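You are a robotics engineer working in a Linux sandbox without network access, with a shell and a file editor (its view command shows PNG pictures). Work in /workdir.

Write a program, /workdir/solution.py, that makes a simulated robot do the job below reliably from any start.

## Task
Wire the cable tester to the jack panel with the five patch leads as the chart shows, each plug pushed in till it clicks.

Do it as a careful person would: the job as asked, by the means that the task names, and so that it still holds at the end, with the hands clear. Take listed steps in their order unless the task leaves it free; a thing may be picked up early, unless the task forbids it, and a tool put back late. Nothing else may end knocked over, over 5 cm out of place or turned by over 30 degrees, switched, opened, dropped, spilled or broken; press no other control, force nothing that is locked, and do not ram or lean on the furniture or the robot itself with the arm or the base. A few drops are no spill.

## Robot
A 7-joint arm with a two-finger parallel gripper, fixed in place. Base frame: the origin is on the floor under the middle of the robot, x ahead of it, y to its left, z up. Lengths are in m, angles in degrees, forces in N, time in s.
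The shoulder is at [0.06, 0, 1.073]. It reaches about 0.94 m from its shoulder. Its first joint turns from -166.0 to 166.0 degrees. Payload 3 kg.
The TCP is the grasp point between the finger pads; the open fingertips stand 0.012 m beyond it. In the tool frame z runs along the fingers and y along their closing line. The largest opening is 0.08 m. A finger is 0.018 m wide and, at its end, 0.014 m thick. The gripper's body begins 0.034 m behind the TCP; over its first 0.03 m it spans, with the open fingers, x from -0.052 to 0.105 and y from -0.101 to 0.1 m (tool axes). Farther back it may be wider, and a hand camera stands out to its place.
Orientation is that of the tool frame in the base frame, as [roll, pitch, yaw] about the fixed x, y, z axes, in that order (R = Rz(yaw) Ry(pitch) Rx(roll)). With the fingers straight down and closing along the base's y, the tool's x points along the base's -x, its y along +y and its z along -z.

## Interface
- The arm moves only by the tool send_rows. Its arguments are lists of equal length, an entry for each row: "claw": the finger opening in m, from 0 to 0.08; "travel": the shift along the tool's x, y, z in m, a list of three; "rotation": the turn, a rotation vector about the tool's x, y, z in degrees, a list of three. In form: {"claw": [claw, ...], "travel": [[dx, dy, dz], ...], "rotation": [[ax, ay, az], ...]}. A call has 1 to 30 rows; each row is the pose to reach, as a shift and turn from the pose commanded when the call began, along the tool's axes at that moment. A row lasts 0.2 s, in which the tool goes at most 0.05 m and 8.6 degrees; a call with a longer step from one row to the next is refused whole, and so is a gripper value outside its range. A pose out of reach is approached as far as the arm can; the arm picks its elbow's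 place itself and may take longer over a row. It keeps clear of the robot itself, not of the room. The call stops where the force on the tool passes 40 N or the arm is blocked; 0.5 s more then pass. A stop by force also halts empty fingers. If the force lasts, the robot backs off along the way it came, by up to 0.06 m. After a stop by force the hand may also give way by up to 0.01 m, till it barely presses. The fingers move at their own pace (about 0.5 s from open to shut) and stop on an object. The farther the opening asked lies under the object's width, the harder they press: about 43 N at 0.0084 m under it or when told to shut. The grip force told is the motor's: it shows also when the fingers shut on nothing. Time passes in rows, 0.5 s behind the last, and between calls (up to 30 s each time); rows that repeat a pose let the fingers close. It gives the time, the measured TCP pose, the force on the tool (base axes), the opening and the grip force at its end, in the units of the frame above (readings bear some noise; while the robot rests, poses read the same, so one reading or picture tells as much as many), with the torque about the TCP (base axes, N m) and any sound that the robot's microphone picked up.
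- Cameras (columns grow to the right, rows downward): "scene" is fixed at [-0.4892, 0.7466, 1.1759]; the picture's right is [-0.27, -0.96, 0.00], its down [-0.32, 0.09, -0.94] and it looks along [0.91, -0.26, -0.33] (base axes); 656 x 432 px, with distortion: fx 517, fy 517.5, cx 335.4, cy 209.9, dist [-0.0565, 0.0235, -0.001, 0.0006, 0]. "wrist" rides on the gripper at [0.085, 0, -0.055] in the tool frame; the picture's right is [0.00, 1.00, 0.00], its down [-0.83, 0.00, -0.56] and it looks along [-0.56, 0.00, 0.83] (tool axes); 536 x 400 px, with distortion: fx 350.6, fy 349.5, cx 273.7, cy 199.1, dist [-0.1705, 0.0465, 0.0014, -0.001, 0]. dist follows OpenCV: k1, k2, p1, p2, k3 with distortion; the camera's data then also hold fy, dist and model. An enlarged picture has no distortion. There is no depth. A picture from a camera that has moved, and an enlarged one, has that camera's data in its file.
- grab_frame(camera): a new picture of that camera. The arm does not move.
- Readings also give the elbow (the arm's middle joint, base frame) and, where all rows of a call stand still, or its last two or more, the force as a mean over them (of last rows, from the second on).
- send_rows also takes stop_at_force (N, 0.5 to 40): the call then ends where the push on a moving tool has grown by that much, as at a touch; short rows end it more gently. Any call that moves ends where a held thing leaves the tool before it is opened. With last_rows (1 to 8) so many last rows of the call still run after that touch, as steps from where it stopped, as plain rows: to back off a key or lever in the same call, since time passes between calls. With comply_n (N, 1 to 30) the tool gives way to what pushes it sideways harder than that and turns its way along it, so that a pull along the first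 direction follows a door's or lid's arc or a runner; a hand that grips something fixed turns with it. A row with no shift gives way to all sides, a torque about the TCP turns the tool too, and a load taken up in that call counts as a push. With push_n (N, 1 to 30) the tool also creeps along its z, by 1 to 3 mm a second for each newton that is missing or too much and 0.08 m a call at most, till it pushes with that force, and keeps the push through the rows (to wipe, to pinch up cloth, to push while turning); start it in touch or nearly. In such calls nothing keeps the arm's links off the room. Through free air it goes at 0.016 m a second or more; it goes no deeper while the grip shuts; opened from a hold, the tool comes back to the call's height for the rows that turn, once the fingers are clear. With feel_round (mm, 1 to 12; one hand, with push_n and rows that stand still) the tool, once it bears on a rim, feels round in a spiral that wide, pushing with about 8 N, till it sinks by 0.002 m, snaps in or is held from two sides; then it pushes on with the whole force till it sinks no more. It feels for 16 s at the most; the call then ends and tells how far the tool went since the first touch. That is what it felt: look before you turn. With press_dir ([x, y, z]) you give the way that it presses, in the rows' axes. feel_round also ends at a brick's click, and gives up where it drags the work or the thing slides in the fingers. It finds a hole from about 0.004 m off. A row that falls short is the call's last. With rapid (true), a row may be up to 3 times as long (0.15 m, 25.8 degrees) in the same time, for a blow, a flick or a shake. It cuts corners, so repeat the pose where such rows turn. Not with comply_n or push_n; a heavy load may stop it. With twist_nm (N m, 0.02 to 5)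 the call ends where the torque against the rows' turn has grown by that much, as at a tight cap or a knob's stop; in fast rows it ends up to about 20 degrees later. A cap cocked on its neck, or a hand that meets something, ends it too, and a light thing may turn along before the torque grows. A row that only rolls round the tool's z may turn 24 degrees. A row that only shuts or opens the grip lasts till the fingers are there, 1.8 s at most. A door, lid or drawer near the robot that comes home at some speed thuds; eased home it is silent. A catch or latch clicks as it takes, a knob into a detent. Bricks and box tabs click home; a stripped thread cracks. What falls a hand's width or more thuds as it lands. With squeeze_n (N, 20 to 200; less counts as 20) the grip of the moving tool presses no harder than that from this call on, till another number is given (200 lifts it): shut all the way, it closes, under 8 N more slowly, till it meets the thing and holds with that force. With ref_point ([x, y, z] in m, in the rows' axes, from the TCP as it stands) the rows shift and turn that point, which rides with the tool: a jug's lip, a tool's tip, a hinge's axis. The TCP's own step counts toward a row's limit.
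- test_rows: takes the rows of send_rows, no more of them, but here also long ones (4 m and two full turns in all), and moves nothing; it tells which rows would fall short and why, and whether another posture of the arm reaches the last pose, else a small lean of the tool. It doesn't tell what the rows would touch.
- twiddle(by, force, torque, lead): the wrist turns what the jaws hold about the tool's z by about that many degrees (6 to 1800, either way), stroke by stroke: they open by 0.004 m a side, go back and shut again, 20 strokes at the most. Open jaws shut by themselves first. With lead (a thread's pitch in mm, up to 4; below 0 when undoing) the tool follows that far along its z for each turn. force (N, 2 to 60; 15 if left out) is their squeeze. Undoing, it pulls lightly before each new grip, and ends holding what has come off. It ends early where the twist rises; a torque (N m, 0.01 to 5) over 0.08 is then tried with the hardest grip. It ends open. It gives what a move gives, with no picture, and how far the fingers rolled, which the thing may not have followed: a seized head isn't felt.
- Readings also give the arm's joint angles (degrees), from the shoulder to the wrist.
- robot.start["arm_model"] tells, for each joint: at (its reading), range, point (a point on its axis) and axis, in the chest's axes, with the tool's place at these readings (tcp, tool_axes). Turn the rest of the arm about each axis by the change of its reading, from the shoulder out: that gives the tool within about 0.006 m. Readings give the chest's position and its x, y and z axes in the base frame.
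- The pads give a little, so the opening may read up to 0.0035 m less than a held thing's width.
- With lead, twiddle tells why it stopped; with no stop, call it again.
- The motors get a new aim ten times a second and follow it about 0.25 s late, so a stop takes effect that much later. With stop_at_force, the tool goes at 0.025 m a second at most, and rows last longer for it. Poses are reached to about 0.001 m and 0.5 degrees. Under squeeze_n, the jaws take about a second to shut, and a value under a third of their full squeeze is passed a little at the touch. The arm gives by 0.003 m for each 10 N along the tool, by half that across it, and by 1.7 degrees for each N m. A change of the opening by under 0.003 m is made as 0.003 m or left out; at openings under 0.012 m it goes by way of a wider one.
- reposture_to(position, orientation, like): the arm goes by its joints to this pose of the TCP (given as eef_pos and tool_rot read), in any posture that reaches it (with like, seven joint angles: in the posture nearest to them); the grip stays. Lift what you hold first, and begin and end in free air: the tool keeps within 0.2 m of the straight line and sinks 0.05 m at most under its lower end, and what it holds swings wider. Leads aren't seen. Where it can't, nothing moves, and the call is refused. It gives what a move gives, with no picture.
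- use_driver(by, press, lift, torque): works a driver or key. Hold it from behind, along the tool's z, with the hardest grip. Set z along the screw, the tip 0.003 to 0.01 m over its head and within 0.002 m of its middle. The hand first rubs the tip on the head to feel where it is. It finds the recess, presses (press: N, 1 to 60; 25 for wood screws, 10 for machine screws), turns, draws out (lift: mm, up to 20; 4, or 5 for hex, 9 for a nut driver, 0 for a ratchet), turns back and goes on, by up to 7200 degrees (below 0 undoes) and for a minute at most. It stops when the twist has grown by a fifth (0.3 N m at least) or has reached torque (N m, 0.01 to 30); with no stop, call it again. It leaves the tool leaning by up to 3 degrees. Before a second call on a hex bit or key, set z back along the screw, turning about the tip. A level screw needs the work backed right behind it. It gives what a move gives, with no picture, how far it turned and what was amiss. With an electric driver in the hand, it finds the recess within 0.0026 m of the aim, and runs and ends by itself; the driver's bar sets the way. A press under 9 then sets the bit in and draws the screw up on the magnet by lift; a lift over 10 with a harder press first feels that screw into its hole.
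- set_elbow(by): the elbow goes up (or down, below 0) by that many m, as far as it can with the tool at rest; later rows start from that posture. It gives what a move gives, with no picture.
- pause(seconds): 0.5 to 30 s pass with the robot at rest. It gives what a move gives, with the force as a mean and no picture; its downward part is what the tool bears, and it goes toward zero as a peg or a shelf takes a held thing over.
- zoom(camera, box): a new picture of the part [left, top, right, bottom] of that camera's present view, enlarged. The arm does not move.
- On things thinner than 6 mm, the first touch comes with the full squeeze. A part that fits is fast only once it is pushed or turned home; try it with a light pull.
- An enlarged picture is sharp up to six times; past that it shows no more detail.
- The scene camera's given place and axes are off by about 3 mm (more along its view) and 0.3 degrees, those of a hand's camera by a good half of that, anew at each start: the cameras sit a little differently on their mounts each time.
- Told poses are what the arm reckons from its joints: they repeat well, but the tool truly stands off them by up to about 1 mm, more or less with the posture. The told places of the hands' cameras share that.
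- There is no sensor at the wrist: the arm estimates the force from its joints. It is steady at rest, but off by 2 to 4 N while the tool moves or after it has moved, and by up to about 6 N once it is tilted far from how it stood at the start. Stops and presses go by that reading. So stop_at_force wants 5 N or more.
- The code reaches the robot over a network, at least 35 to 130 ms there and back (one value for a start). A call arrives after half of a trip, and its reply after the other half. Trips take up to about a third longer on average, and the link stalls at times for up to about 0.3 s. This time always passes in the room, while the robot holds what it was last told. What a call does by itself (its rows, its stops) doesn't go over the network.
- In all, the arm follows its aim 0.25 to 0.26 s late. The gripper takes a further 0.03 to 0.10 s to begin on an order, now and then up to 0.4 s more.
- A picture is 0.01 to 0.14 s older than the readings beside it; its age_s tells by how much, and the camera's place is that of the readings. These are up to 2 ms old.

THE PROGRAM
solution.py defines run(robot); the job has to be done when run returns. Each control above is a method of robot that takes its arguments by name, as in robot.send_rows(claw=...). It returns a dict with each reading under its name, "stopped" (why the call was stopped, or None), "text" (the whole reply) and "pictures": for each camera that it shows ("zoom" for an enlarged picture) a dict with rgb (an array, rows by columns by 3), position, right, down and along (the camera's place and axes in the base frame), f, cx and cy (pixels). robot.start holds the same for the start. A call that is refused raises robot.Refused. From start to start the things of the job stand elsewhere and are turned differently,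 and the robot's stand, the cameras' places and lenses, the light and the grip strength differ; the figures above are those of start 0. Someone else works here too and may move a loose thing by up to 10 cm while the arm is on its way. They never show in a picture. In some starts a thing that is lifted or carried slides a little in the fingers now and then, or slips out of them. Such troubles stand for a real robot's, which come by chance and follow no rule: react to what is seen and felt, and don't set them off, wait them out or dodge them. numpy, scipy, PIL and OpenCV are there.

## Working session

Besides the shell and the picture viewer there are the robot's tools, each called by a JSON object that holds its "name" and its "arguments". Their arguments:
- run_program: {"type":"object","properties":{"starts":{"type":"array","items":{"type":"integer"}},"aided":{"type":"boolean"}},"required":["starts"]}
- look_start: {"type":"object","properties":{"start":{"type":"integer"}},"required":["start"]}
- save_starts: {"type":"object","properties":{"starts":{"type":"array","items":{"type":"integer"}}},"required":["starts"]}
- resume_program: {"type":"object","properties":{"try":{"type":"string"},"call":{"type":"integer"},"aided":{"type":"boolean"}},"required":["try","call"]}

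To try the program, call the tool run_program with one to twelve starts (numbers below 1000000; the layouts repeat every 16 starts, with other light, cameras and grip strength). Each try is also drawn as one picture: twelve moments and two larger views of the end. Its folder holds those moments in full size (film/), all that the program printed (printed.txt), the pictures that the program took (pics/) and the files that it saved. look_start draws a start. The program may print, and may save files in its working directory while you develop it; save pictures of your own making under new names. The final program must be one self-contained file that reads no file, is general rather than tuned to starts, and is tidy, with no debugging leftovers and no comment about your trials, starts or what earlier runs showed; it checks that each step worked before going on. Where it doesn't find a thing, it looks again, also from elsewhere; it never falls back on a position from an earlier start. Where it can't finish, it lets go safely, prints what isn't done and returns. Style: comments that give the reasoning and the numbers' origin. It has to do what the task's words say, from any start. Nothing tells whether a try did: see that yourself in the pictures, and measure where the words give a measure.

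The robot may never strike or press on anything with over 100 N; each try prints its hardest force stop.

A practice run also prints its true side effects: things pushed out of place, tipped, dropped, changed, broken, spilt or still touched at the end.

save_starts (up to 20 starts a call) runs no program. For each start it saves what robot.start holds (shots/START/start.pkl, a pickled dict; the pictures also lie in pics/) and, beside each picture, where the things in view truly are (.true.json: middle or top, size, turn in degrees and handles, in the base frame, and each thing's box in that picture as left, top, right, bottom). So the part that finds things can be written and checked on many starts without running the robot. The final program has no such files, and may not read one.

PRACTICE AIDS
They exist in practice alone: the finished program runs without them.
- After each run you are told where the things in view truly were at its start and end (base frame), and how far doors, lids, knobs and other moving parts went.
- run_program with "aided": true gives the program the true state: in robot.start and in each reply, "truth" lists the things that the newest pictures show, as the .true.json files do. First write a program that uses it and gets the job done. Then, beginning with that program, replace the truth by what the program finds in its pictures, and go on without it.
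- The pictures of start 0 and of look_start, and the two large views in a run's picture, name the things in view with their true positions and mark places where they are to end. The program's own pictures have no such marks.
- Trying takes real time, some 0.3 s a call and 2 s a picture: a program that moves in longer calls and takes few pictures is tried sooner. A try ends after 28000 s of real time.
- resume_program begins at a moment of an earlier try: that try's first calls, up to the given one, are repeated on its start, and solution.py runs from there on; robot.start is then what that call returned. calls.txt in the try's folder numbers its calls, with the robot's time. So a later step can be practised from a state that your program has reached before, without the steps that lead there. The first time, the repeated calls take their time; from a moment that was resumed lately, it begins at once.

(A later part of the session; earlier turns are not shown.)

View /workdir/pics/a.png

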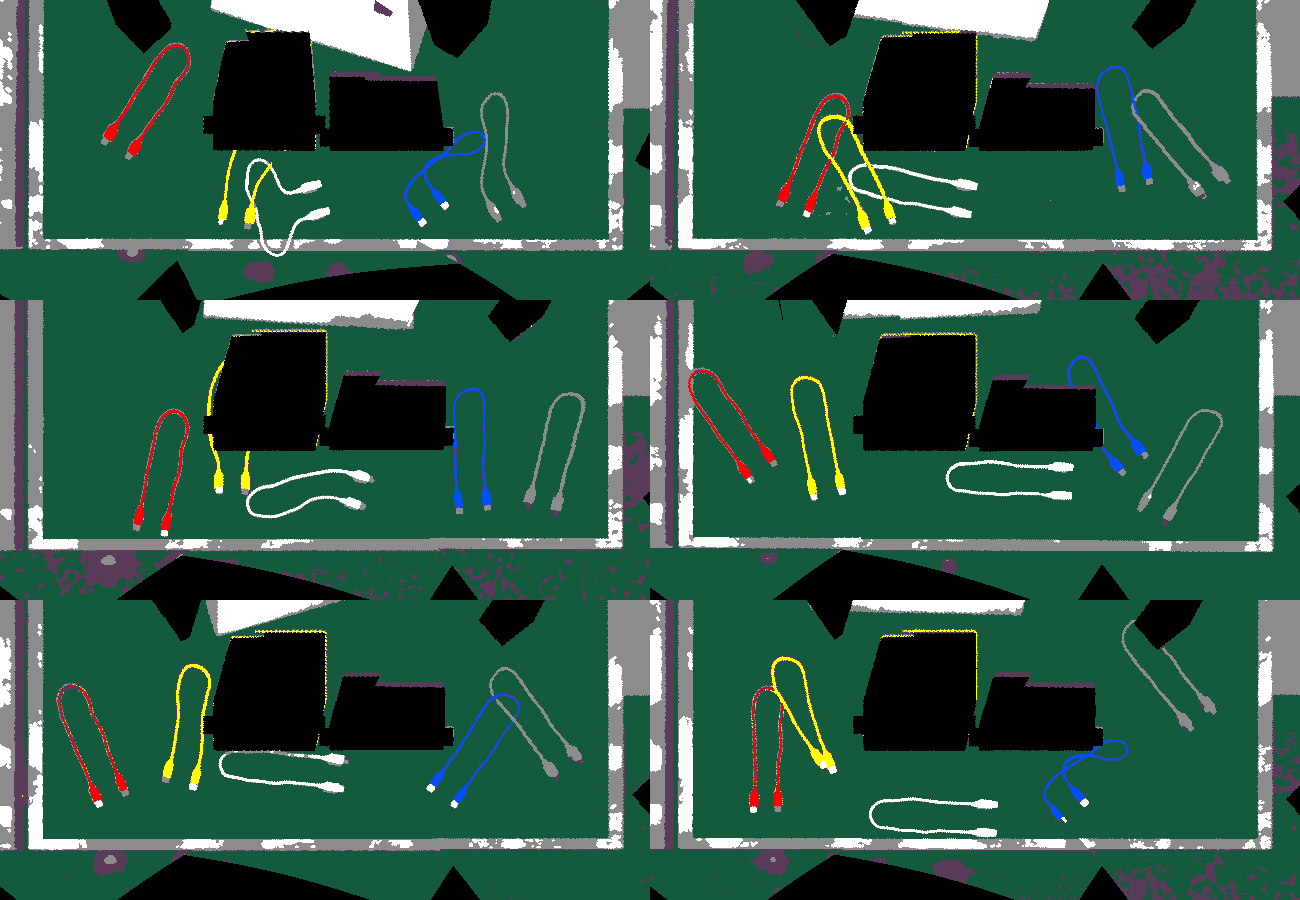

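```bash
cd /workdir; cat dev/p1_geom.py
```

```text
import itertools

import cv2
import numpy as np
from scipy import ndimage
from scipy.optimize import least_squares, linear_sum_assignment
from scipy.spatial.transform import Rotation

UP = np.array([0.0, 0.0, 1.0])
GRAIN = 12.0  # grey levels added before a ratio, so that dark noise is no edge


# ---------------------------------------------------------------- geometry

def unit(v):
    v = np.asarray(v, float)
    return v / np.linalg.norm(v, axis=-1, keepdims=True)


def wrap(angle):
    """An angle in degrees, brought into -180..180."""
    return (angle + 180.0) % 360.0 - 180.0


def level(heading):
    """The horizontal unit vector with this heading."""
    return np.array([np.cos(np.radians(heading)), np.sin(np.radians(heading)), 0.0])


def heading_of(v):
    return float(np.degrees(np.arctan2(v[1], v[0])))


def turned(heading, pitch=0.0, roll=0.0):
    """Axes (x ahead, y left, z up) at a heading; a positive pitch raises x."""
    return Rotation.from_euler("ZYX", [heading, -pitch, roll], degrees=True).as_matrix()


def tool_axes(heading, tilt=0.0, roll=0.0):
    """The hand pointing down, its camera trailing behind `heading`.

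    A positive tilt swings the fingertips forward, so the hand leans back.
    """
    return turned(heading, 0.0, roll) @ turned(0.0, tilt) @ np.diag([-1.0, 1.0, -1.0])


def grid(*ranges):
    """All combinations of the values in `ranges`, one to a row."""
    return np.stack(np.meshgrid(*ranges, indexing="ij"), -1).reshape(-1, len(ranges))


def span(half, step):
    """Values from -half to half, zero among them."""
    n = int(round(half / step))
    return np.arange(-n, n + 1) * step


def along(a, b, n):
    """n points spread evenly from a to b."""
    return np.linspace(np.asarray(a, float), np.asarray(b, float), n)


class View:
    """A picture with its camera model; `shift` corrects the camera's place."""

    def __init__(self, picture, shift=(0.0, 0.0, 0.0)):
        self.rgb = np.ascontiguousarray(picture["rgb"])
        self.origin = np.asarray(picture["position"], float) + shift
        self.axes = np.array([picture["right"], picture["down"], picture["along"]], float)
        self.focal = np.array([picture["f"], picture.get("fy", picture["f"])], float)
        self.centre = np.array([picture["cx"], picture["cy"]], float)
        self.dist = np.asarray(picture.get("dist", np.zeros(5)), float)
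        self.size = np.array(self.rgb.shape[1::-1])
        self.colour = cv2.GaussianBlur(self.rgb.astype(np.float32), (0, 0), 0.7)
        self.grey = self.colour.mean(2)
        # On a log scale an edge has the same contrast in light and in shade.
        self.bright = np.log(self.grey + GRAIN)

    def project(self, points):
        c = (np.asarray(points, float) - self.origin) @ self.axes.T
        depth = np.maximum(c[..., 2], 1e-6)
        x, y = c[..., 0] / depth, c[..., 1] / depth
        k1, k2, p1, p2, k3 = self.dist
        # Far outside the picture the lens polynomial would fold back into it.
        r2 = np.minimum(x * x + y * y, 1.5)
        radial = 1 + r2 * (k1 + r2 * (k2 + r2 * k3))
        xy = np.clip(x * y, -1.0, 1.0)
        u = x * radial + 2 * p1 * xy + p2 * (r2 + 2 * np.minimum(x * x, 1.5))
        v = y * radial + 2 * p2 * xy + p1 * (r2 + 2 * np.minimum(y * y, 1.5))
        return np.stack([u, v], -1) * self.focal + self.centre

    def ray(self, pixels):
        pixels = np.asarray(pixels, float)
        matrix = np.array([[self.focal[0], 0, self.centre[0]],
                           [0, self.focal[1], self.centre[1]], [0, 0, 1.0]])
        flat = cv2.undistortPoints(pixels.reshape(-1, 1, 2), matrix, self.dist)
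        return flat.reshape(pixels.shape) @ self.axes[:2] + self.axes[2]

    def at_height(self, pixels, z):
        d = self.ray(pixels)
        return self.origin + d * (z - self.origin[2]) / d[..., 2:]

    def shows(self, pixels, margin=2):
        return ((pixels >= margin) & (pixels <= self.size - 1 - margin)).all(-1)

    def sample(self, layer, pixels):
        """A layer's values at any array of pixels, interpolated."""
        flat = np.clip(pixels.reshape(-1, 2), -5, 5000).astype(np.float32)
        # remap takes at most 32767 columns, so the list is folded into rows.
        folded = np.resize(flat, (len(flat) // 1024 + 1, 1024, 2))
        values = cv2.remap(layer, folded, None, cv2.INTER_LINEAR,
                           borderMode=cv2.BORDER_REPLICATE)
        values = values.reshape(-1, *layer.shape[2:])[:len(flat)]
        return values.reshape(*pixels.shape[:-1], *layer.shape[2:])


# ------------------------------------------------------------ edge fitting

class Outline:
    """Points on a thing's edges, in its own axes.

    Each has a tangent and a direction across the edge, toward the bright side
    where one side is known to be brighter.
    """

    def __init__(self, segments, spacing):
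        points, tangents, across, group = [], [], [], []
        for index, (a, b, side) in enumerate(segments):
            step = np.subtract(b, a)
            n = max(2, int(round(np.linalg.norm(step) / spacing)))
            points.append(along(a, b, n))
            tangents.append(np.tile(unit(step), (n, 1)))
            across.append(np.tile(unit(side), (n, 1)))
            group += [index] * n
        self.points, self.tangents, self.across = map(np.vstack, (points, tangents, across))
        self.group = np.array(group)

    def seen_in(self, view, origin, axes):
        """The points' pixels and the edges' unit normals there."""
        world = origin + self.points @ axes.T
        pixels = view.project(world)
        tangent = unit(view.project(world + 1e-4 * self.tangents @ axes.T) - pixels + 1e-12)
        normal = np.stack([-tangent[:, 1], tangent[:, 0]], -1)
        side = view.project(world + 1e-4 * self.across @ axes.T) - pixels
        return pixels, normal * np.where((normal * side).sum(1) < 0, -1.0, 1.0)[:, None]


def find_edges(view, pixels, normals, reach, least):
    """Where, within `reach` pixels along each normal, the picture brightens most.

    `least` is the smallest relative step that counts. The place itself comes
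    from the plain values, as a log scale would pull it toward the dark side.
    """
    steps = span(reach + 1.5, 0.5)
    profile = view.sample(view.grey, pixels[:, None] + normals[:, None] * steps[:, None])
    slope = profile[:, 4:] - profile[:, :-4]
    best = np.argmax(slope[:, 1:-1], 1) + 1
    rows = np.arange(len(pixels))
    before, peak, after = (slope[rows, best + k] for k in (-1, 0, 1))
    good = (peak > least * (profile[rows, best] + GRAIN)) & (peak >= before) & (peak >= after)
    fine = np.clip(0.5 * (before - after) / (before - 2 * peak + after - 1e-9), -0.5, 0.5)
    return (pixels + normals * (steps[best + 2] + 0.5 * fine)[:, None],
            good & view.shows(pixels, reach + 2))


def fit_outline(view, outline, pose_of, start, spread, reaches, usable=None, least=0.12):
    """Move an outline onto the picture's edges.

    pose_of turns the parameters into (origin, axes); `spread` is how far each
    may be expected to lie from `start`. Returns the parameters and, for each
    point, whether it ended within 0.7 pixels of an edge.
    """
    start, spread = np.asarray(start, float), np.asarray(spread, float)
    scaled = np.zeros(len(start))
    for reach in reaches:
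        pixels, normals = outline.seen_in(view, *pose_of(start + scaled * spread))
        edges, good = find_edges(view, pixels, normals, reach, least)
        if usable is not None:
            good &= usable

        def misses(s):
            origin, axes = pose_of(start + s * spread)
            return ((view.project(origin + outline.points @ axes.T) - edges) * normals).sum(1)

        scaled = least_squares(lambda s: np.r_[misses(s)[good], 0.3 * s], scaled, loss="cauchy",
                               f_scale=max(0.3, reach / 6), diff_step=None, max_nfev=20).x
    return start + scaled * spread, good & (np.abs(misses(scaled)) < 0.7)


def edge_scores(view, outline, origins, axes, width):
    """How well the outline lies on brightening edges, for many origins at once."""
    _, normals = outline.seen_in(view, origins.mean(0), axes)
    pixels = view.project(origins[:, None] + outline.points @ axes.T)
    step = (view.sample(view.bright, pixels + width * normals)
            - view.sample(view.bright, pixels - width * normals))
    return (np.clip(step, -0.4, 0.4) * view.shows(pixels)).mean(1)
```

```bash
cd /workdir; cat dev/p2_arm.py dev/p3_boxes.py
```

```text
# ----------------------------------------------------------------- the arm

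SHOULDER = np.array([0.06, 0.0, 1.073])
CAMERA_PLACE = np.array([0.085, 0.0, -0.055])  # tool axes, from the robot's data
CAMERA_SLANT = 34.3                            # degrees between its view and the fingers
OPEN = 0.08


class Trouble(Exception):
    """A step did not work out; the message says which."""


class Pose:
    """A pose of the hand. Its heading is never wrapped, so it also tells the
    way round that the wrist has to turn."""

    def __init__(self, position, heading, tilt=0.0, roll=0.0):
        self.position = np.array(position, float)
        self.heading, self.tilt, self.roll = float(heading), float(tilt), float(roll)

    @property
    def axes(self):
        return tool_axes(self.heading, self.tilt, self.roll)

    @property
    def twist(self):
        """The heading against the arm's own; the last joint follows this."""
        return self.heading - heading_of(self.position - SHOULDER)

    def shifted(self, by):
        return Pose(self.position + by, self.heading, self.tilt, self.roll)

    def at_height(self, z):
        return self.shifted((z - self.position[2]) * UP)

    def toward(self, other, share):
        mix = lambda a, b: a + share * (b - a)
        return Pose(mix(self.position, other.position), mix(self.heading, other.heading),
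                    mix(self.tilt, other.tilt), mix(self.roll, other.roll))


def steps_between(a, b, step, turn):
    """Poses from a (left out) to b, at most `step` m and `turn` degrees apart."""
    angle = abs(b.heading - a.heading) + abs(b.tilt - a.tilt) + abs(b.roll - a.roll)
    n = int(np.ceil(max(np.linalg.norm(b.position - a.position) / step, angle / turn, 1e-6)))
    return [a.toward(b, (k + 1) / n) for k in range(n)]


def round_the_base(a, b):
    """Way points from a to b on an arc round the robot, which a chord might graze."""
    polar = lambda p: np.array([np.hypot(*(p - SHOULDER)[:2]), heading_of(p - SHOULDER)])
    first, last = polar(a.position), polar(b.position)
    n = int(abs(last[1] - first[1]) // 15) + 1
    way = [a.toward(b, (k + 1) / n) for k in range(n)]
    for pose, (radius, bearing) in zip(way, along(first, last, n + 1)[1:]):
        pose.position[:2] = (SHOULDER + radius * level(bearing))[:2]
    return way


def camera_pose(target, heading, distance, tilt=0.0):
    """The pose from which the hand's camera looks straight at `target`."""
    axes = tool_axes(heading, tilt)
    slant = np.radians(CAMERA_SLANT)
    seen = CAMERA_PLACE + distance * np.array([-np.sin(slant), 0.0, np.cos(slant)])
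    return Pose(target - axes @ seen, heading, tilt)


class Arm:
    """The robot's controls, in terms of poses in the base frame."""

    def __init__(self, robot):
        self.robot = robot
        self.pose = None
        self.camera_shift = np.zeros(3)  # tool axes
        self.take(robot.start)
        self.claw = min(self.width, OPEN)

    def take(self, reply):
        """Keep the readings of a reply."""
        self.reply = reply
        self.axes = Rotation.from_euler("xyz", reply["tool_rot"], degrees=True).as_matrix()
        self.force = np.array(reply["wrist_force"], float)
        self.width = float(reply["width"])
        position = np.array(reply["eef_pos"], float)
        heading, roll, dip = Rotation.from_matrix(
            self.axes @ np.diag([-1.0, 1.0, -1.0])).as_euler("ZXY", degrees=True)
        # The last joint says how many turns the heading holds.
        rough = heading_of(position - SHOULDER) - reply["joint angles"][6]
        self.pose = Pose(position, rough + wrap(heading - rough), -dip, roll)

    def rows(self, poses):
        travel = [(self.axes.T @ (p.position - self.pose.position)).tolist() for p in poses]
        rotation = [Rotation.from_matrix(self.axes.T @ p.axes).as_rotvec(degrees=True).tolist()
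                    for p in poses]
        return {"claw": [self.claw] * len(poses), "travel": travel, "rotation": rotation}

    def move(self, *way, step=0.04, turn=8.0, claw=None, **options):
        """Go through the poses of `way`. False if the arm was stopped or fell short."""
        if claw is not None:
            self.claw = claw
        poses = []
        for a, b in zip((self.pose,) + way, way):
            poses += steps_between(a, b, step, turn)
        while poses:
            # A rotation vector ends at half a turn, so a call stays well under that.
            n = sum(1 for _ in itertools.takewhile(
                lambda p: abs(p.heading - self.pose.heading) < 150, poses[:28]))
            part, poses = poses[:n], poses[n:]
            part = steps_between(self.pose, part[0], 0.048, 8.4) + part[1:]
            self.take(self.robot.send_rows(**self.rows(part), **options))
            if self.reply["stopped"] or not self.is_at(part[-1], 0.006, 3.0):
                return False
        return True

    def is_at(self, pose, distance, angle):
        off = Rotation.from_matrix(self.axes.T @ pose.axes).magnitude()
        return (np.linalg.norm(pose.position - self.pose.position) < distance
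                and np.degrees(off) < angle)

    def settle(self, pose, within=0.0005):
        """Take out the millimetre by which a move misses its pose."""
        for _ in range(2):
            if not self.is_at(pose, within, 0.4):
                self.move(pose)

    def set_claw(self, claw):
        self.claw = claw
        self.take(self.robot.send_rows(**self.rows([self.pose] * 3)))

    def look(self):
        picture = self.robot.grab_frame(camera="wrist")["pictures"]["wrist"]
        return View(picture, self.axes @ self.camera_shift)

    def enlarge(self, box):
        picture = self.robot.zoom(camera="wrist", box=[int(v) for v in box])["pictures"]["zoom"]
        return View(picture, self.axes @ self.camera_shift)

    def calibrate(self):
        """Find how the camera sits on its mount, from the fingers in its picture.

        Each black pad meets its grey finger in two straight edges that show
        against any background (their places were measured in pictures).
        """
        edges = []
        for side in (-1, 1):
            back, top = side * (self.width / 2 + 0.00944), side * (self.width / 2 + 0.008)
            edges += [((0.0087, back, -0.0026), (0.0087, back, 0.0094), (0, side, 0)),
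                      ((0.0047, top, -0.0046), (-0.0063, top, -0.0046), (0, side, 0))]
        outline, view = Outline(edges, 0.0005), self.look()
        offsets = grid(*[span(0.006, 0.00075)] * 3)
        scores = edge_scores(view, outline, self.pose.position + offsets @ self.axes.T,
                             self.axes, 2.0)
        offset, met = fit_outline(view, outline,
                                  lambda q: (self.pose.position + self.axes @ q, self.axes),
                                  offsets[scores.argmax()], [0.003] * 3, (4, 2, 2))
        if met.mean() < 0.85:
            return False
        self.camera_shift -= offset
        return True


# ---------------------------------------------------- tester and jack panel

BENCH_Z = 0.74       # the bench's height; the touch at each grip makes up for a misfit
JACK_HEIGHT = 0.044  # of the jacks' middles over the bench
JACK_PITCH = 0.036
LABEL_RISE = 0.026   # from a jack's middle up to the middle of its letter or digit


class Box:
    """The tester or the panel. Its origin is amid the row of jacks, on the
    front of their bezels; x goes into the box and y to the left. The sizes
    were measured in rectified pictures."""

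    def __init__(self, name, jacks, half_width, depth, top):
        self.name, self.half_width, self.depth, self.top = name, half_width, depth, top
        self.offsets = (np.arange(jacks)[::-1] - (jacks - 1) / 2) * JACK_PITCH
        self.origin, self.heading = None, None
        edges = []
        for y in self.offsets:
            # A bezel is a bright ring, 21.1 x 19.7 mm outside and 15.9 x 14.6 inside.
            for a, b, bright in ((0.01055, 0.00985, -1), (0.00793, 0.00728, 1)):
                for k in (-1, 1):
                    edges += [((0, y + k * a, -0.8 * b), (0, y + k * a, 0.8 * b), (0, k * bright, 0)),
                              ((0, y - 0.8 * a, k * b), (0, y + 0.8 * a, k * b), (0, 0, k * bright))]
        self.bezels = Outline(edges, 0.003)

    @property
    def axes(self):
        return turned(self.heading)

    def point(self, x=0.0, y=0.0, z=0.0):
        return self.origin + self.axes @ (x, y, z)

    def local(self, points):
        return (points - self.origin) @ self.axes

    def jack(self, index):
        return self.point(y=self.offsets[index])

    def search(self, view, offsets, turns, width):
        """Go to the best of these shifts (own axes) and turns; gives its score."""
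        origins = self.origin + offsets @ self.axes.T
        scores = np.array([edge_scores(view, self.bezels, origins, turned(self.heading + t), width)
                           for t in turns])
        t, k = np.unravel_index(scores.argmax(), scores.shape)
        self.origin, self.heading = origins[k], self.heading + turns[t]
        return scores.max()

    def fit(self, view):
        """Settle on the bezels in a picture; gives the share met of each jack's edges."""
        self.search(view, grid(span(0.004, 0.001), span(0.003, 0.001), span(0.003, 0.001)),
                    span(2, 1), 1.0)
        found, met = fit_outline(view, self.bezels, lambda q: (q[:3], turned(q[3])),
                                 np.r_[self.origin, self.heading], [0.003] * 3 + [2.0], (2, 1.5, 1.5))
        self.origin, self.heading = found[:3], found[3]
        return met.reshape(len(self.offsets), -1).mean(1)


def orange_in(view):
    hue, saturation, value = cv2.split(cv2.cvtColor(view.colour / 255, cv2.COLOR_RGB2HSV))
    return (hue > 10) & (hue < 37) & (saturation > 0.6) & (value > 0.2)


def tester_glimpse(view):
    """The middle of the largest orange thing on the bench within reach, or None."""
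    mask = cv2.morphologyEx(orange_in(view).astype(np.uint8), cv2.MORPH_OPEN, np.ones((5, 5)))
    count, _, stats, middles = cv2.connectedComponentsWithStats(mask)
    for k in 1 + np.argsort(-stats[1:, cv2.CC_STAT_AREA]):
        if stats[k, cv2.CC_STAT_AREA] > 300 and view.ray(middles[k])[2] < 0:
            place = view.at_height(middles[k], BENCH_Z + 0.07)
            if np.hypot(*(place - SHOULDER)[:2]) < 0.95:
                return place
    return None


def place_tester(tester, view, rough):
    """A first pose for the tester, from its orange top and front."""
    w, d, top = tester.half_width, tester.depth, tester.top
    orange = np.vstack([grid([0.008, d - 0.008], span(w - 0.008, 0.023), [top]),
                        grid([0.0], span(w - 0.008, 0.023), [-0.035])])
    other = np.vstack([grid([d + 0.008], span(w, 0.025), [top]),
                       grid([0.03, 0.06, 0.09], [-w - 0.012, w + 0.012], [top]),
                       grid([0.0], span(w - 0.01, 0.0225), [-0.008, 0.026, -JACK_HEIGHT - 0.01])])
    layer = cv2.GaussianBlur(orange_in(view).astype(np.float32), (0, 0), 2.5)
    facing = heading_of(rough - SHOULDER)
    best = -np.inf
    for heading in facing + span(75, 3):
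        axes = turned(heading)
        origins = (rough * (1, 1, 0) + grid(span(0.06, 0.005), span(0.06, 0.005), [0.0])
                   + (BENCH_Z + JACK_HEIGHT) * UP - axes[:, 0] * d / 2)
        shown = lambda points: view.sample(
            layer, view.project(origins[:, None] + points @ axes.T)).mean(1)
        scores = shown(orange) - shown(other)
        if scores.max() > best:
            best, tester.origin, tester.heading = scores.max(), origins[scores.argmax()], heading
    return best
```

```bash
cd /workdir; cat dev/p4_plan.py dev/p5_see.py; cat dev/t_plug.py
```

```text
# ------------------------------------------------------ plugs and the hand

# A plug's own axes start amid its body; x runs toward the nose. Sizes were
# measured in close pictures.
BODY = np.array([0.013, 0.007, 0.0065])  # half length, half width, half height
NOSE_END, BOOT_END = 0.0265, -0.0245
GRIP_AT = np.array([-0.007, 0.0, 0.0095])  # the TCP; leaves the body's front free
TWIST_RANGE = (-112.0, 205.0)  # the last joint's range, less a margin


class Plug:
    def __init__(self, colour, middle, heading, score=1.0):
        self.colour, self.middle = colour, np.array(middle, float)
        self.heading, self.score = float(heading), score

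    @property
    def axes(self):
        return turned(self.heading)


class Grip:
    """A way to hold a plug by its sides. The hand leans toward the cord, with
    its camera over the cord (facing 0) or over the nose (facing 180)."""

    def __init__(self, facing, lean):
        self.facing, self.lean = facing, lean

    def pose(self, middle, heading, pitch=0.0):
        tilt = self.lean + pitch
        return Pose(middle + turned(heading, pitch) @ GRIP_AT, heading + self.facing,
                    -tilt if self.facing else tilt)


def block(low, high, step=0.012):
    """Points that fill a block."""
    return grid(*[np.linspace(a, b, int(np.ceil((b - a) / step)) + 1) for a, b in zip(low, high)])


# The hand above its fingers, in tool axes: body, the block at its back, camera
# with stalk, and the wrist's flange.
HAND = np.vstack([block((-0.022, -0.103, -0.05), (0.022, 0.103, -0.034)),
                  block((-0.031, -0.103, -0.11), (0.031, 0.103, -0.055), 0.02),
                  block((-0.052, -0.018, -0.082), (-0.028, 0.018, -0.0445)),
                  block((0.03, -0.012, -0.1), (0.073, 0.012, -0.075)),
                  grid([0.073], span(0.024, 0.012), [-0.0625]),
                  grid([0.095], span(0.024, 0.012), [-0.0485]),
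                  grid([0.108], span(0.024, 0.012), [-0.0685]),
                  block((-0.06, -0.06, -0.22), (0.06, 0.06, -0.115), 0.03)])


def finger_points(claw):
    one = np.vstack([block((-0.009, claw / 2, -0.005), (0.009, claw / 2 + 0.0145, 0.0125), 0.006),
                     block((-0.011, claw / 2, -0.034), (0.011, claw / 2 + 0.026, -0.016))])
    return np.vstack([one, one * (1, -1, 1)])


def gap_to(points, origin, axes, low, high):
    """The least distance from the points to a block with its own axes."""
    local = (points - origin) @ axes
    return np.linalg.norm(np.maximum(np.maximum(low - local, local - high), 0), axis=1).min()


def room_for(pose, claw, blocks):
    """How near the hand would come to the blocks; the bench counts for all but the fingers."""
    hand = pose.position + HAND @ pose.axes.T
    fingers = pose.position + finger_points(claw) @ pose.axes.T
    return min([hand[:, 2].min() - BENCH_Z]
               + [gap_to(np.vstack([hand, fingers]), *b) for b in blocks])


# ---------------------------------------------------- leads in the pictures

UNSEEN, MAT, OTHER, RED, YELLOW, BLUE, WHITE, GREY = range(8)
NAMES = {RED: "red", YELLOW: "yellow", BLUE: "blue", WHITE: "white", GREY: "grey"}
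# In the green channel a grey plug is 1.3 to 1.4 times as bright as the mat
# round it, whatever the light, and a white one 1.6 times or more.
WHITE_OVER_MAT = 1.5


def classify(colour):
    """A label for each pixel, and its brightness against the mat nearby."""
    hue, saturation, value = cv2.split(cv2.cvtColor(colour / 255, cv2.COLOR_RGB2HSV))
    labels = np.full(hue.shape, OTHER, np.uint8)
    lit = value > 0.08
    labels[lit & (hue > 120) & (hue < 188) & (saturation > 0.36)] = MAT
    labels[lit & (np.abs(wrap(hue)) < 16) & (saturation > 0.4)] = RED
    labels[lit & (hue > 33) & (hue < 75) & (saturation > 0.42)] = YELLOW
    labels[lit & (hue > 197) & (hue < 245) & (saturation > 0.42)] = BLUE
    mat = cv2.erode((labels == MAT).astype(np.float32), np.ones((3, 3)))
    # The floor is green too, but far darker than the mat.
    green = colour[..., 1]
    mat *= green > 0.6 * np.percentile(green[mat > 0], 75) if mat.any() else 0
    nearby = lambda layer: cv2.blur(cv2.blur(layer, (41, 41)), (41, 41)) + 1e-6
    ratio = green * nearby(mat) / nearby(mat * green + 1e-3)
    pale = (labels == OTHER) & (saturation <= 0.4) & (ratio > 0.7)
    labels[pale] = np.where(cv2.dilate(ratio, np.ones((3, 3))) > WHITE_OVER_MAT, WHITE, GREY)[pale]
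    return labels, ratio


def cover(layer, pixels, value):
    """Paint the convex hull of the pixels."""
    hull = cv2.convexHull(np.round(16 * np.clip(pixels, -2000, 2000)).astype(np.int32))
    cv2.fillConvexPoly(layer, hull, value, shift=4)


def tube(x, radius):
    turns = np.linspace(0, 2 * np.pi, 8, endpoint=False)
    return np.c_[np.full(8, x), radius * np.cos(turns), radius * np.sin(turns)]


# The convex parts of a plug: body (its edges are rounded), boot, the first of the cord.
PLASTIC = [grid([-0.0127, 0.0127], [-0.0067, 0.0067], [-0.006, 0.006]),
           np.vstack([tube(-0.013, 0.005), tube(BOOT_END, 0.003)]),
           np.vstack([tube(BOOT_END, 0.002), tube(BOOT_END - 0.006, 0.002)])]
NOSE = grid([0.013, NOSE_END], [-0.0058, 0.0058], [-0.004, 0.004])
CELL = 0.00075  # m to a cell of the patches in which plugs are matched
STENCIL = 48    # cells from a stencil's middle to its rim
LEAST_SCORE = 0.6  # a clear plug gives 0.8 to 0.9, a shapeless blot about 0.5


def stencil(heading, slope, pale):
    """Weights that give 1 for a plug's colour on its silhouette and not round it.

    The silhouette is cast, along a line of sight with this slope, on the level
    of the plug's axis. The nose is a mirror, so for a pale plug it says nothing.
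    """
    def cast(parts):
        layer = np.zeros((2 * STENCIL + 1,) * 2, np.uint8)
        for part in parts:
            points = part @ turned(heading).T
            cover(layer, (points[:, :2] - slope * points[:, 2:]) / CELL + STENCIL, 1)
        return layer

    plastic, whole = cast(PLASTIC), cast(PLASTIC + [NOSE])
    cord = cast([np.vstack([tube(BOOT_END, 0.002), tube(BOOT_END - 0.012, 0.0035)])])
    round_it = cv2.dilate(whole, cv2.getStructuringElement(cv2.MORPH_ELLIPSE, (11, 11)))
    round_it[((whole if pale else plastic) | cord) > 0] = 0
    return np.float32(plastic / plastic.sum() - round_it / round_it.sum())


class Sight:
    """A picture of the bench with a label for each pixel; what hides the
    bench (the `hulls`, each a set of points) is left out."""

    def __init__(self, view, hulls):
        self.view = view
        self.labels, self.ratio = classify(view.colour)
        for points in hulls:
            cover(self.labels, view.project(points), UNSEEN)

    def labels_at(self, points):
        pixels = self.view.project(points)
        column, row = np.moveaxis(np.clip(pixels + 0.5, 0, self.view.size - 1).astype(int), -1, 0)
        return np.where(self.view.shows(pixels, 0), self.labels[row, column], UNSEEN)

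    def slope_to(self, point):
        ray = point - self.view.origin
        return ray[:2] / ray[2]

    def layer(self, colour):
        """1 where the picture has this colour; white and grey count as one."""
        return np.float32(self.labels >= WHITE if colour >= WHITE else self.labels == colour)

    def match(self, colour, near, headings, reach):
        """The plug that fits best within `reach` of a point."""
        cells = int(reach / CELL) + STENCIL
        patch = near + grid(*[np.arange(-cells, cells + 1) * CELL] * 2, [0.0])[:, (1, 0, 2)]
        shown = self.view.sample(self.layer(colour), self.view.project(patch))
        shown = shown.reshape(2 * cells + 1, -1)
        scores = np.array([cv2.matchTemplate(shown, stencil(h, self.slope_to(near), colour >= WHITE),
                                             cv2.TM_CCORR) for h in headings])
        k, row, column = np.unravel_index(scores.argmax(), scores.shape)
        shift = (np.array([column, row]) - cells + STENCIL) * CELL
        return Plug(colour, near + np.r_[shift, 0.0], headings[k], scores.max())

    def thick_spots(self, colour):
        """Places on the bench where the colour is far thicker than a cord."""
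        view, spots = self.view, []
        thick = cv2.distanceTransform(np.uint8(self.layer(colour)), cv2.DIST_L2, 5)
        peaks = np.argwhere((thick > 2) & (thick == cv2.dilate(thick, np.ones((5, 5)))))
        for row, column in sorted(peaks, key=lambda p: -thick[tuple(p)]):
            place = view.at_height((column, row), BENCH_Z + BODY[2])
            radius = thick[row, column] * (place - view.origin) @ view.axes[2] / view.focal[0]
            if 0.0045 < radius < 0.016 and all(np.linalg.norm(place - s) > 0.012 for s in spots):
                spots.append(place)
        return spots

    def plug_near(self, colour, place):
        """The plug at a thick spot, or None."""
        plug = self.match(colour, place, np.arange(0, 360, 15.0), 0.016)
        plug = self.match(colour, plug.middle, plug.heading + span(12, 2), 0.003)
        # Half a plug may fit the wrong way round, so all of it has to show.
        ends = plug.middle + grid([-0.032, 0.0, 0.032], [-0.005, 0.005], [0.0]) @ plug.axes.T
        if plug.score < LEAST_SCORE or (self.labels_at(ends) == UNSEEN).any():
            return None
        if colour >= WHITE:
            top = plug.middle + grid(span(0.008, 0.002), span(0.003, 0.0015), [0.005]) @ plug.axes.T
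            ratio = np.median(self.view.sample(self.ratio, self.view.project(top)))
            plug.colour = WHITE if ratio > WHITE_OVER_MAT else GREY
        return plug

    def plugs(self, wanted):
        """The plugs in this picture at places for which `wanted` holds."""
        found = [self.plug_near(colour, place) for colour in (RED, YELLOW, BLUE, WHITE)
                 for place in self.thick_spots(colour) if wanted(place)]
        return [plug for plug in found if plug]


class Plan:
    """The bench from above, in the tester's axes, out of several sights."""

    STEP = 0.002

    def __init__(self, tester, sights):
        self.tester = tester
        xs, ys = np.arange(-0.3, 0.3, self.STEP), np.arange(-0.85, 0.65, self.STEP)
        self.corner = np.array([xs[0], ys[0]])
        points = tester.origin + grid(xs, ys, [0.003 - JACK_HEIGHT]) @ tester.axes.T
        labels, best = np.zeros(len(points), np.uint8), np.full(len(points), np.inf)
        for sight in sights:
            shown = sight.labels_at(points)
            away = np.linalg.norm((points - sight.view.origin)[:, :2], axis=1)
            take = (shown != UNSEEN) & (away < best)
            labels[take], best[take] = shown[take], away[take]
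        self.labels = labels.reshape(len(xs), len(ys))
        # The mat ends at the first whole row or column of something else: the rim.
        def mat_between(values, strip, low, high):
            share = (strip == MAT).sum(1) / np.maximum((strip != UNSEEN).sum(1), 1)
            rim = values[share < 0.25]
            return (rim[rim < low].max(initial=values[0]), rim[rim > high].min(initial=values[-1]))

        self.front = mat_between(xs, self.labels[:, np.abs(ys + 0.12) < 0.4], -0.08, 0.0)[0]
        self.ends = mat_between(ys, self.labels[(xs > self.front) & (xs < 0.1)].T, -0.42, 0.16)

    def inside(self, points):
        """How far points lie inside the mat's front and ends."""
        x, y, _ = np.moveaxis(self.tester.local(points), -1, 0)
        return np.minimum(x - self.front, np.minimum(y - self.ends[0], self.ends[1] - y))

    def at(self, layer, points):
        cells = np.round((self.tester.local(points)[..., :2] - self.corner) / self.STEP).astype(int)
        return layer[tuple(np.moveaxis(np.clip(cells, 0, np.array(layer.shape) - 1), -1, 0))]

    def room(self, own):
        """For each cell, how far it is to a lead other than the one of this colour."""
        others = (self.labels >= RED) & (self.labels != own)
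        # The rim is as pale as a lead; lone cells are fringes of the lead itself.
        others[:int((self.front + 0.008 - self.corner[0]) / self.STEP)] = False
        others &= ~ndimage.binary_dilation(self.labels == own, iterations=2)
        return ndimage.distance_transform_edt(~others) * self.STEP


def distinct(plugs):
    """The best of each plug's sightings, best first."""
    kept = []
    for plug in sorted(plugs, key=lambda p: -p.score):
        if all(np.linalg.norm(plug.middle - k.middle) > 0.012 for k in kept):
            kept.append(plug)
    return kept
import sys,pickle,glob,time;sys.path.insert(0,'dev')
from lib import *
np.set_printoptions(linewidth=200,suppress=True,precision=3)
runs=sorted(glob.glob('runs/009*')+glob.glob('runs/01[01]*'),key=lambda r:int(r.split('start')[1])%16)
E=[];t0=time.time();tiles=[]
PAL=np.array([(0,0,0),(20,90,60),(90,60,90),(255,0,0),(255,255,0),(0,80,255),(255,255,255),(140,140,140)],np.uint8)
for r in runs:
    d=pickle.load(open(r+'/L3.pkl','rb'));T=Box('t',5,.101,.1,.062);T.origin,T.heading=d['origin'],d['heading']
    d=pickle.load(open(r+'/L4.pkl','rb'));P=Box('t',6,.113,.05,.049);P.origin,P.heading=d['origin'],d['heading']
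    S=[];tr={}
    for o in ('O0','O1','O2'):
        d=pickle.load(open(r+f'/{o}.pkl','rb'));v=View(d)
        f=finger_points(0.08);n=len(f)//2
        hulls=[B.origin+block((0,-B.half_width,-0.044),(B.depth,B.half_width,B.top),0.05)@B.axes.T for B in (T,P)]+[d['tcp']+p@d['axes'].T for p in (f[:n],f[n:])]
        hulls+=[B.origin+block((B.depth/2-0.016,-B.half_width-0.02,-0.044),(B.depth/2+0.016,B.half_width+0.02,-0.04),0.05)@B.axes.T for B in (T,P)]
        S.append(Sight(v,hulls))
        for t in d['truth']:
            if t['name'].endswith('plug') and all(np.linalg.norm(np.subtract(t['centre'],k))>0.005 for k in tr): tr[tuple(t['centre'])]=t
    plan=Plan(T,S);tiles.append(PAL[plan.labels][::-1,::-1][:,60:-40])
    def wanted(p):
        l=T.local(p);return plan.inside(p)>-0.012 and l[0]<(0.1 if -0.42<l[1]<0.16 else 0.28)
    ps=distinct([p for s in S for p in s.plugs(wanted)])
    tr=list(tr.values());got=set()
    for p in ps:
        t=min(tr,key=lambda t:np.linalg.norm(t['centre']-p.middle))
        e=turned(t['yaw']+90).T@(p.middle-t['centre'])*1000+(1,0,0)
        if np.linalg.norm(e)>8 or t['name'].split()[0]!=NAMES[p.colour] or abs(wrap(p.heading-t['yaw']-90))>15:
            print(r[5:],'FALSE',NAMES[p.colour],round(p.score,2),T.local(p.middle)[:2],e.round(),t and round(wrap(p.heading-t['yaw']-90)))
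        else:
            E.append([e[0],e[1],wrap(p.heading-t['yaw']-90),p.score,p.colour]);got.add(id(t))
    for t in tr:
        if id(t) not in got: print(r,'MISSED',t['name'],T.local(np.array(t['centre'])))
    if len(tr)!=10 or abs(plan.front+0.18)>0.006 or abs(plan.ends[0]+0.69)>0.01 or abs(plan.ends[1]-0.445)>0.01: print(r,len(tr),plan.front,plan.ends)
E=np.array(E)
for c in NAMES:
    e=E[E[:,4]==c];print(NAMES[c],len(e),'mean',e.mean(0)[:4],'sd',e.std(0)[:4],'max',abs(e).max(0)[:3],'min score',np.sort(e[:,3])[:4])
print(time.time()-t0)
cv2.imwrite('pics/a.png',np.vstack([np.hstack([tiles[k] for k in ks]) for ks in ((0,4),(12,14),(6,13))])[...,::-1])
```

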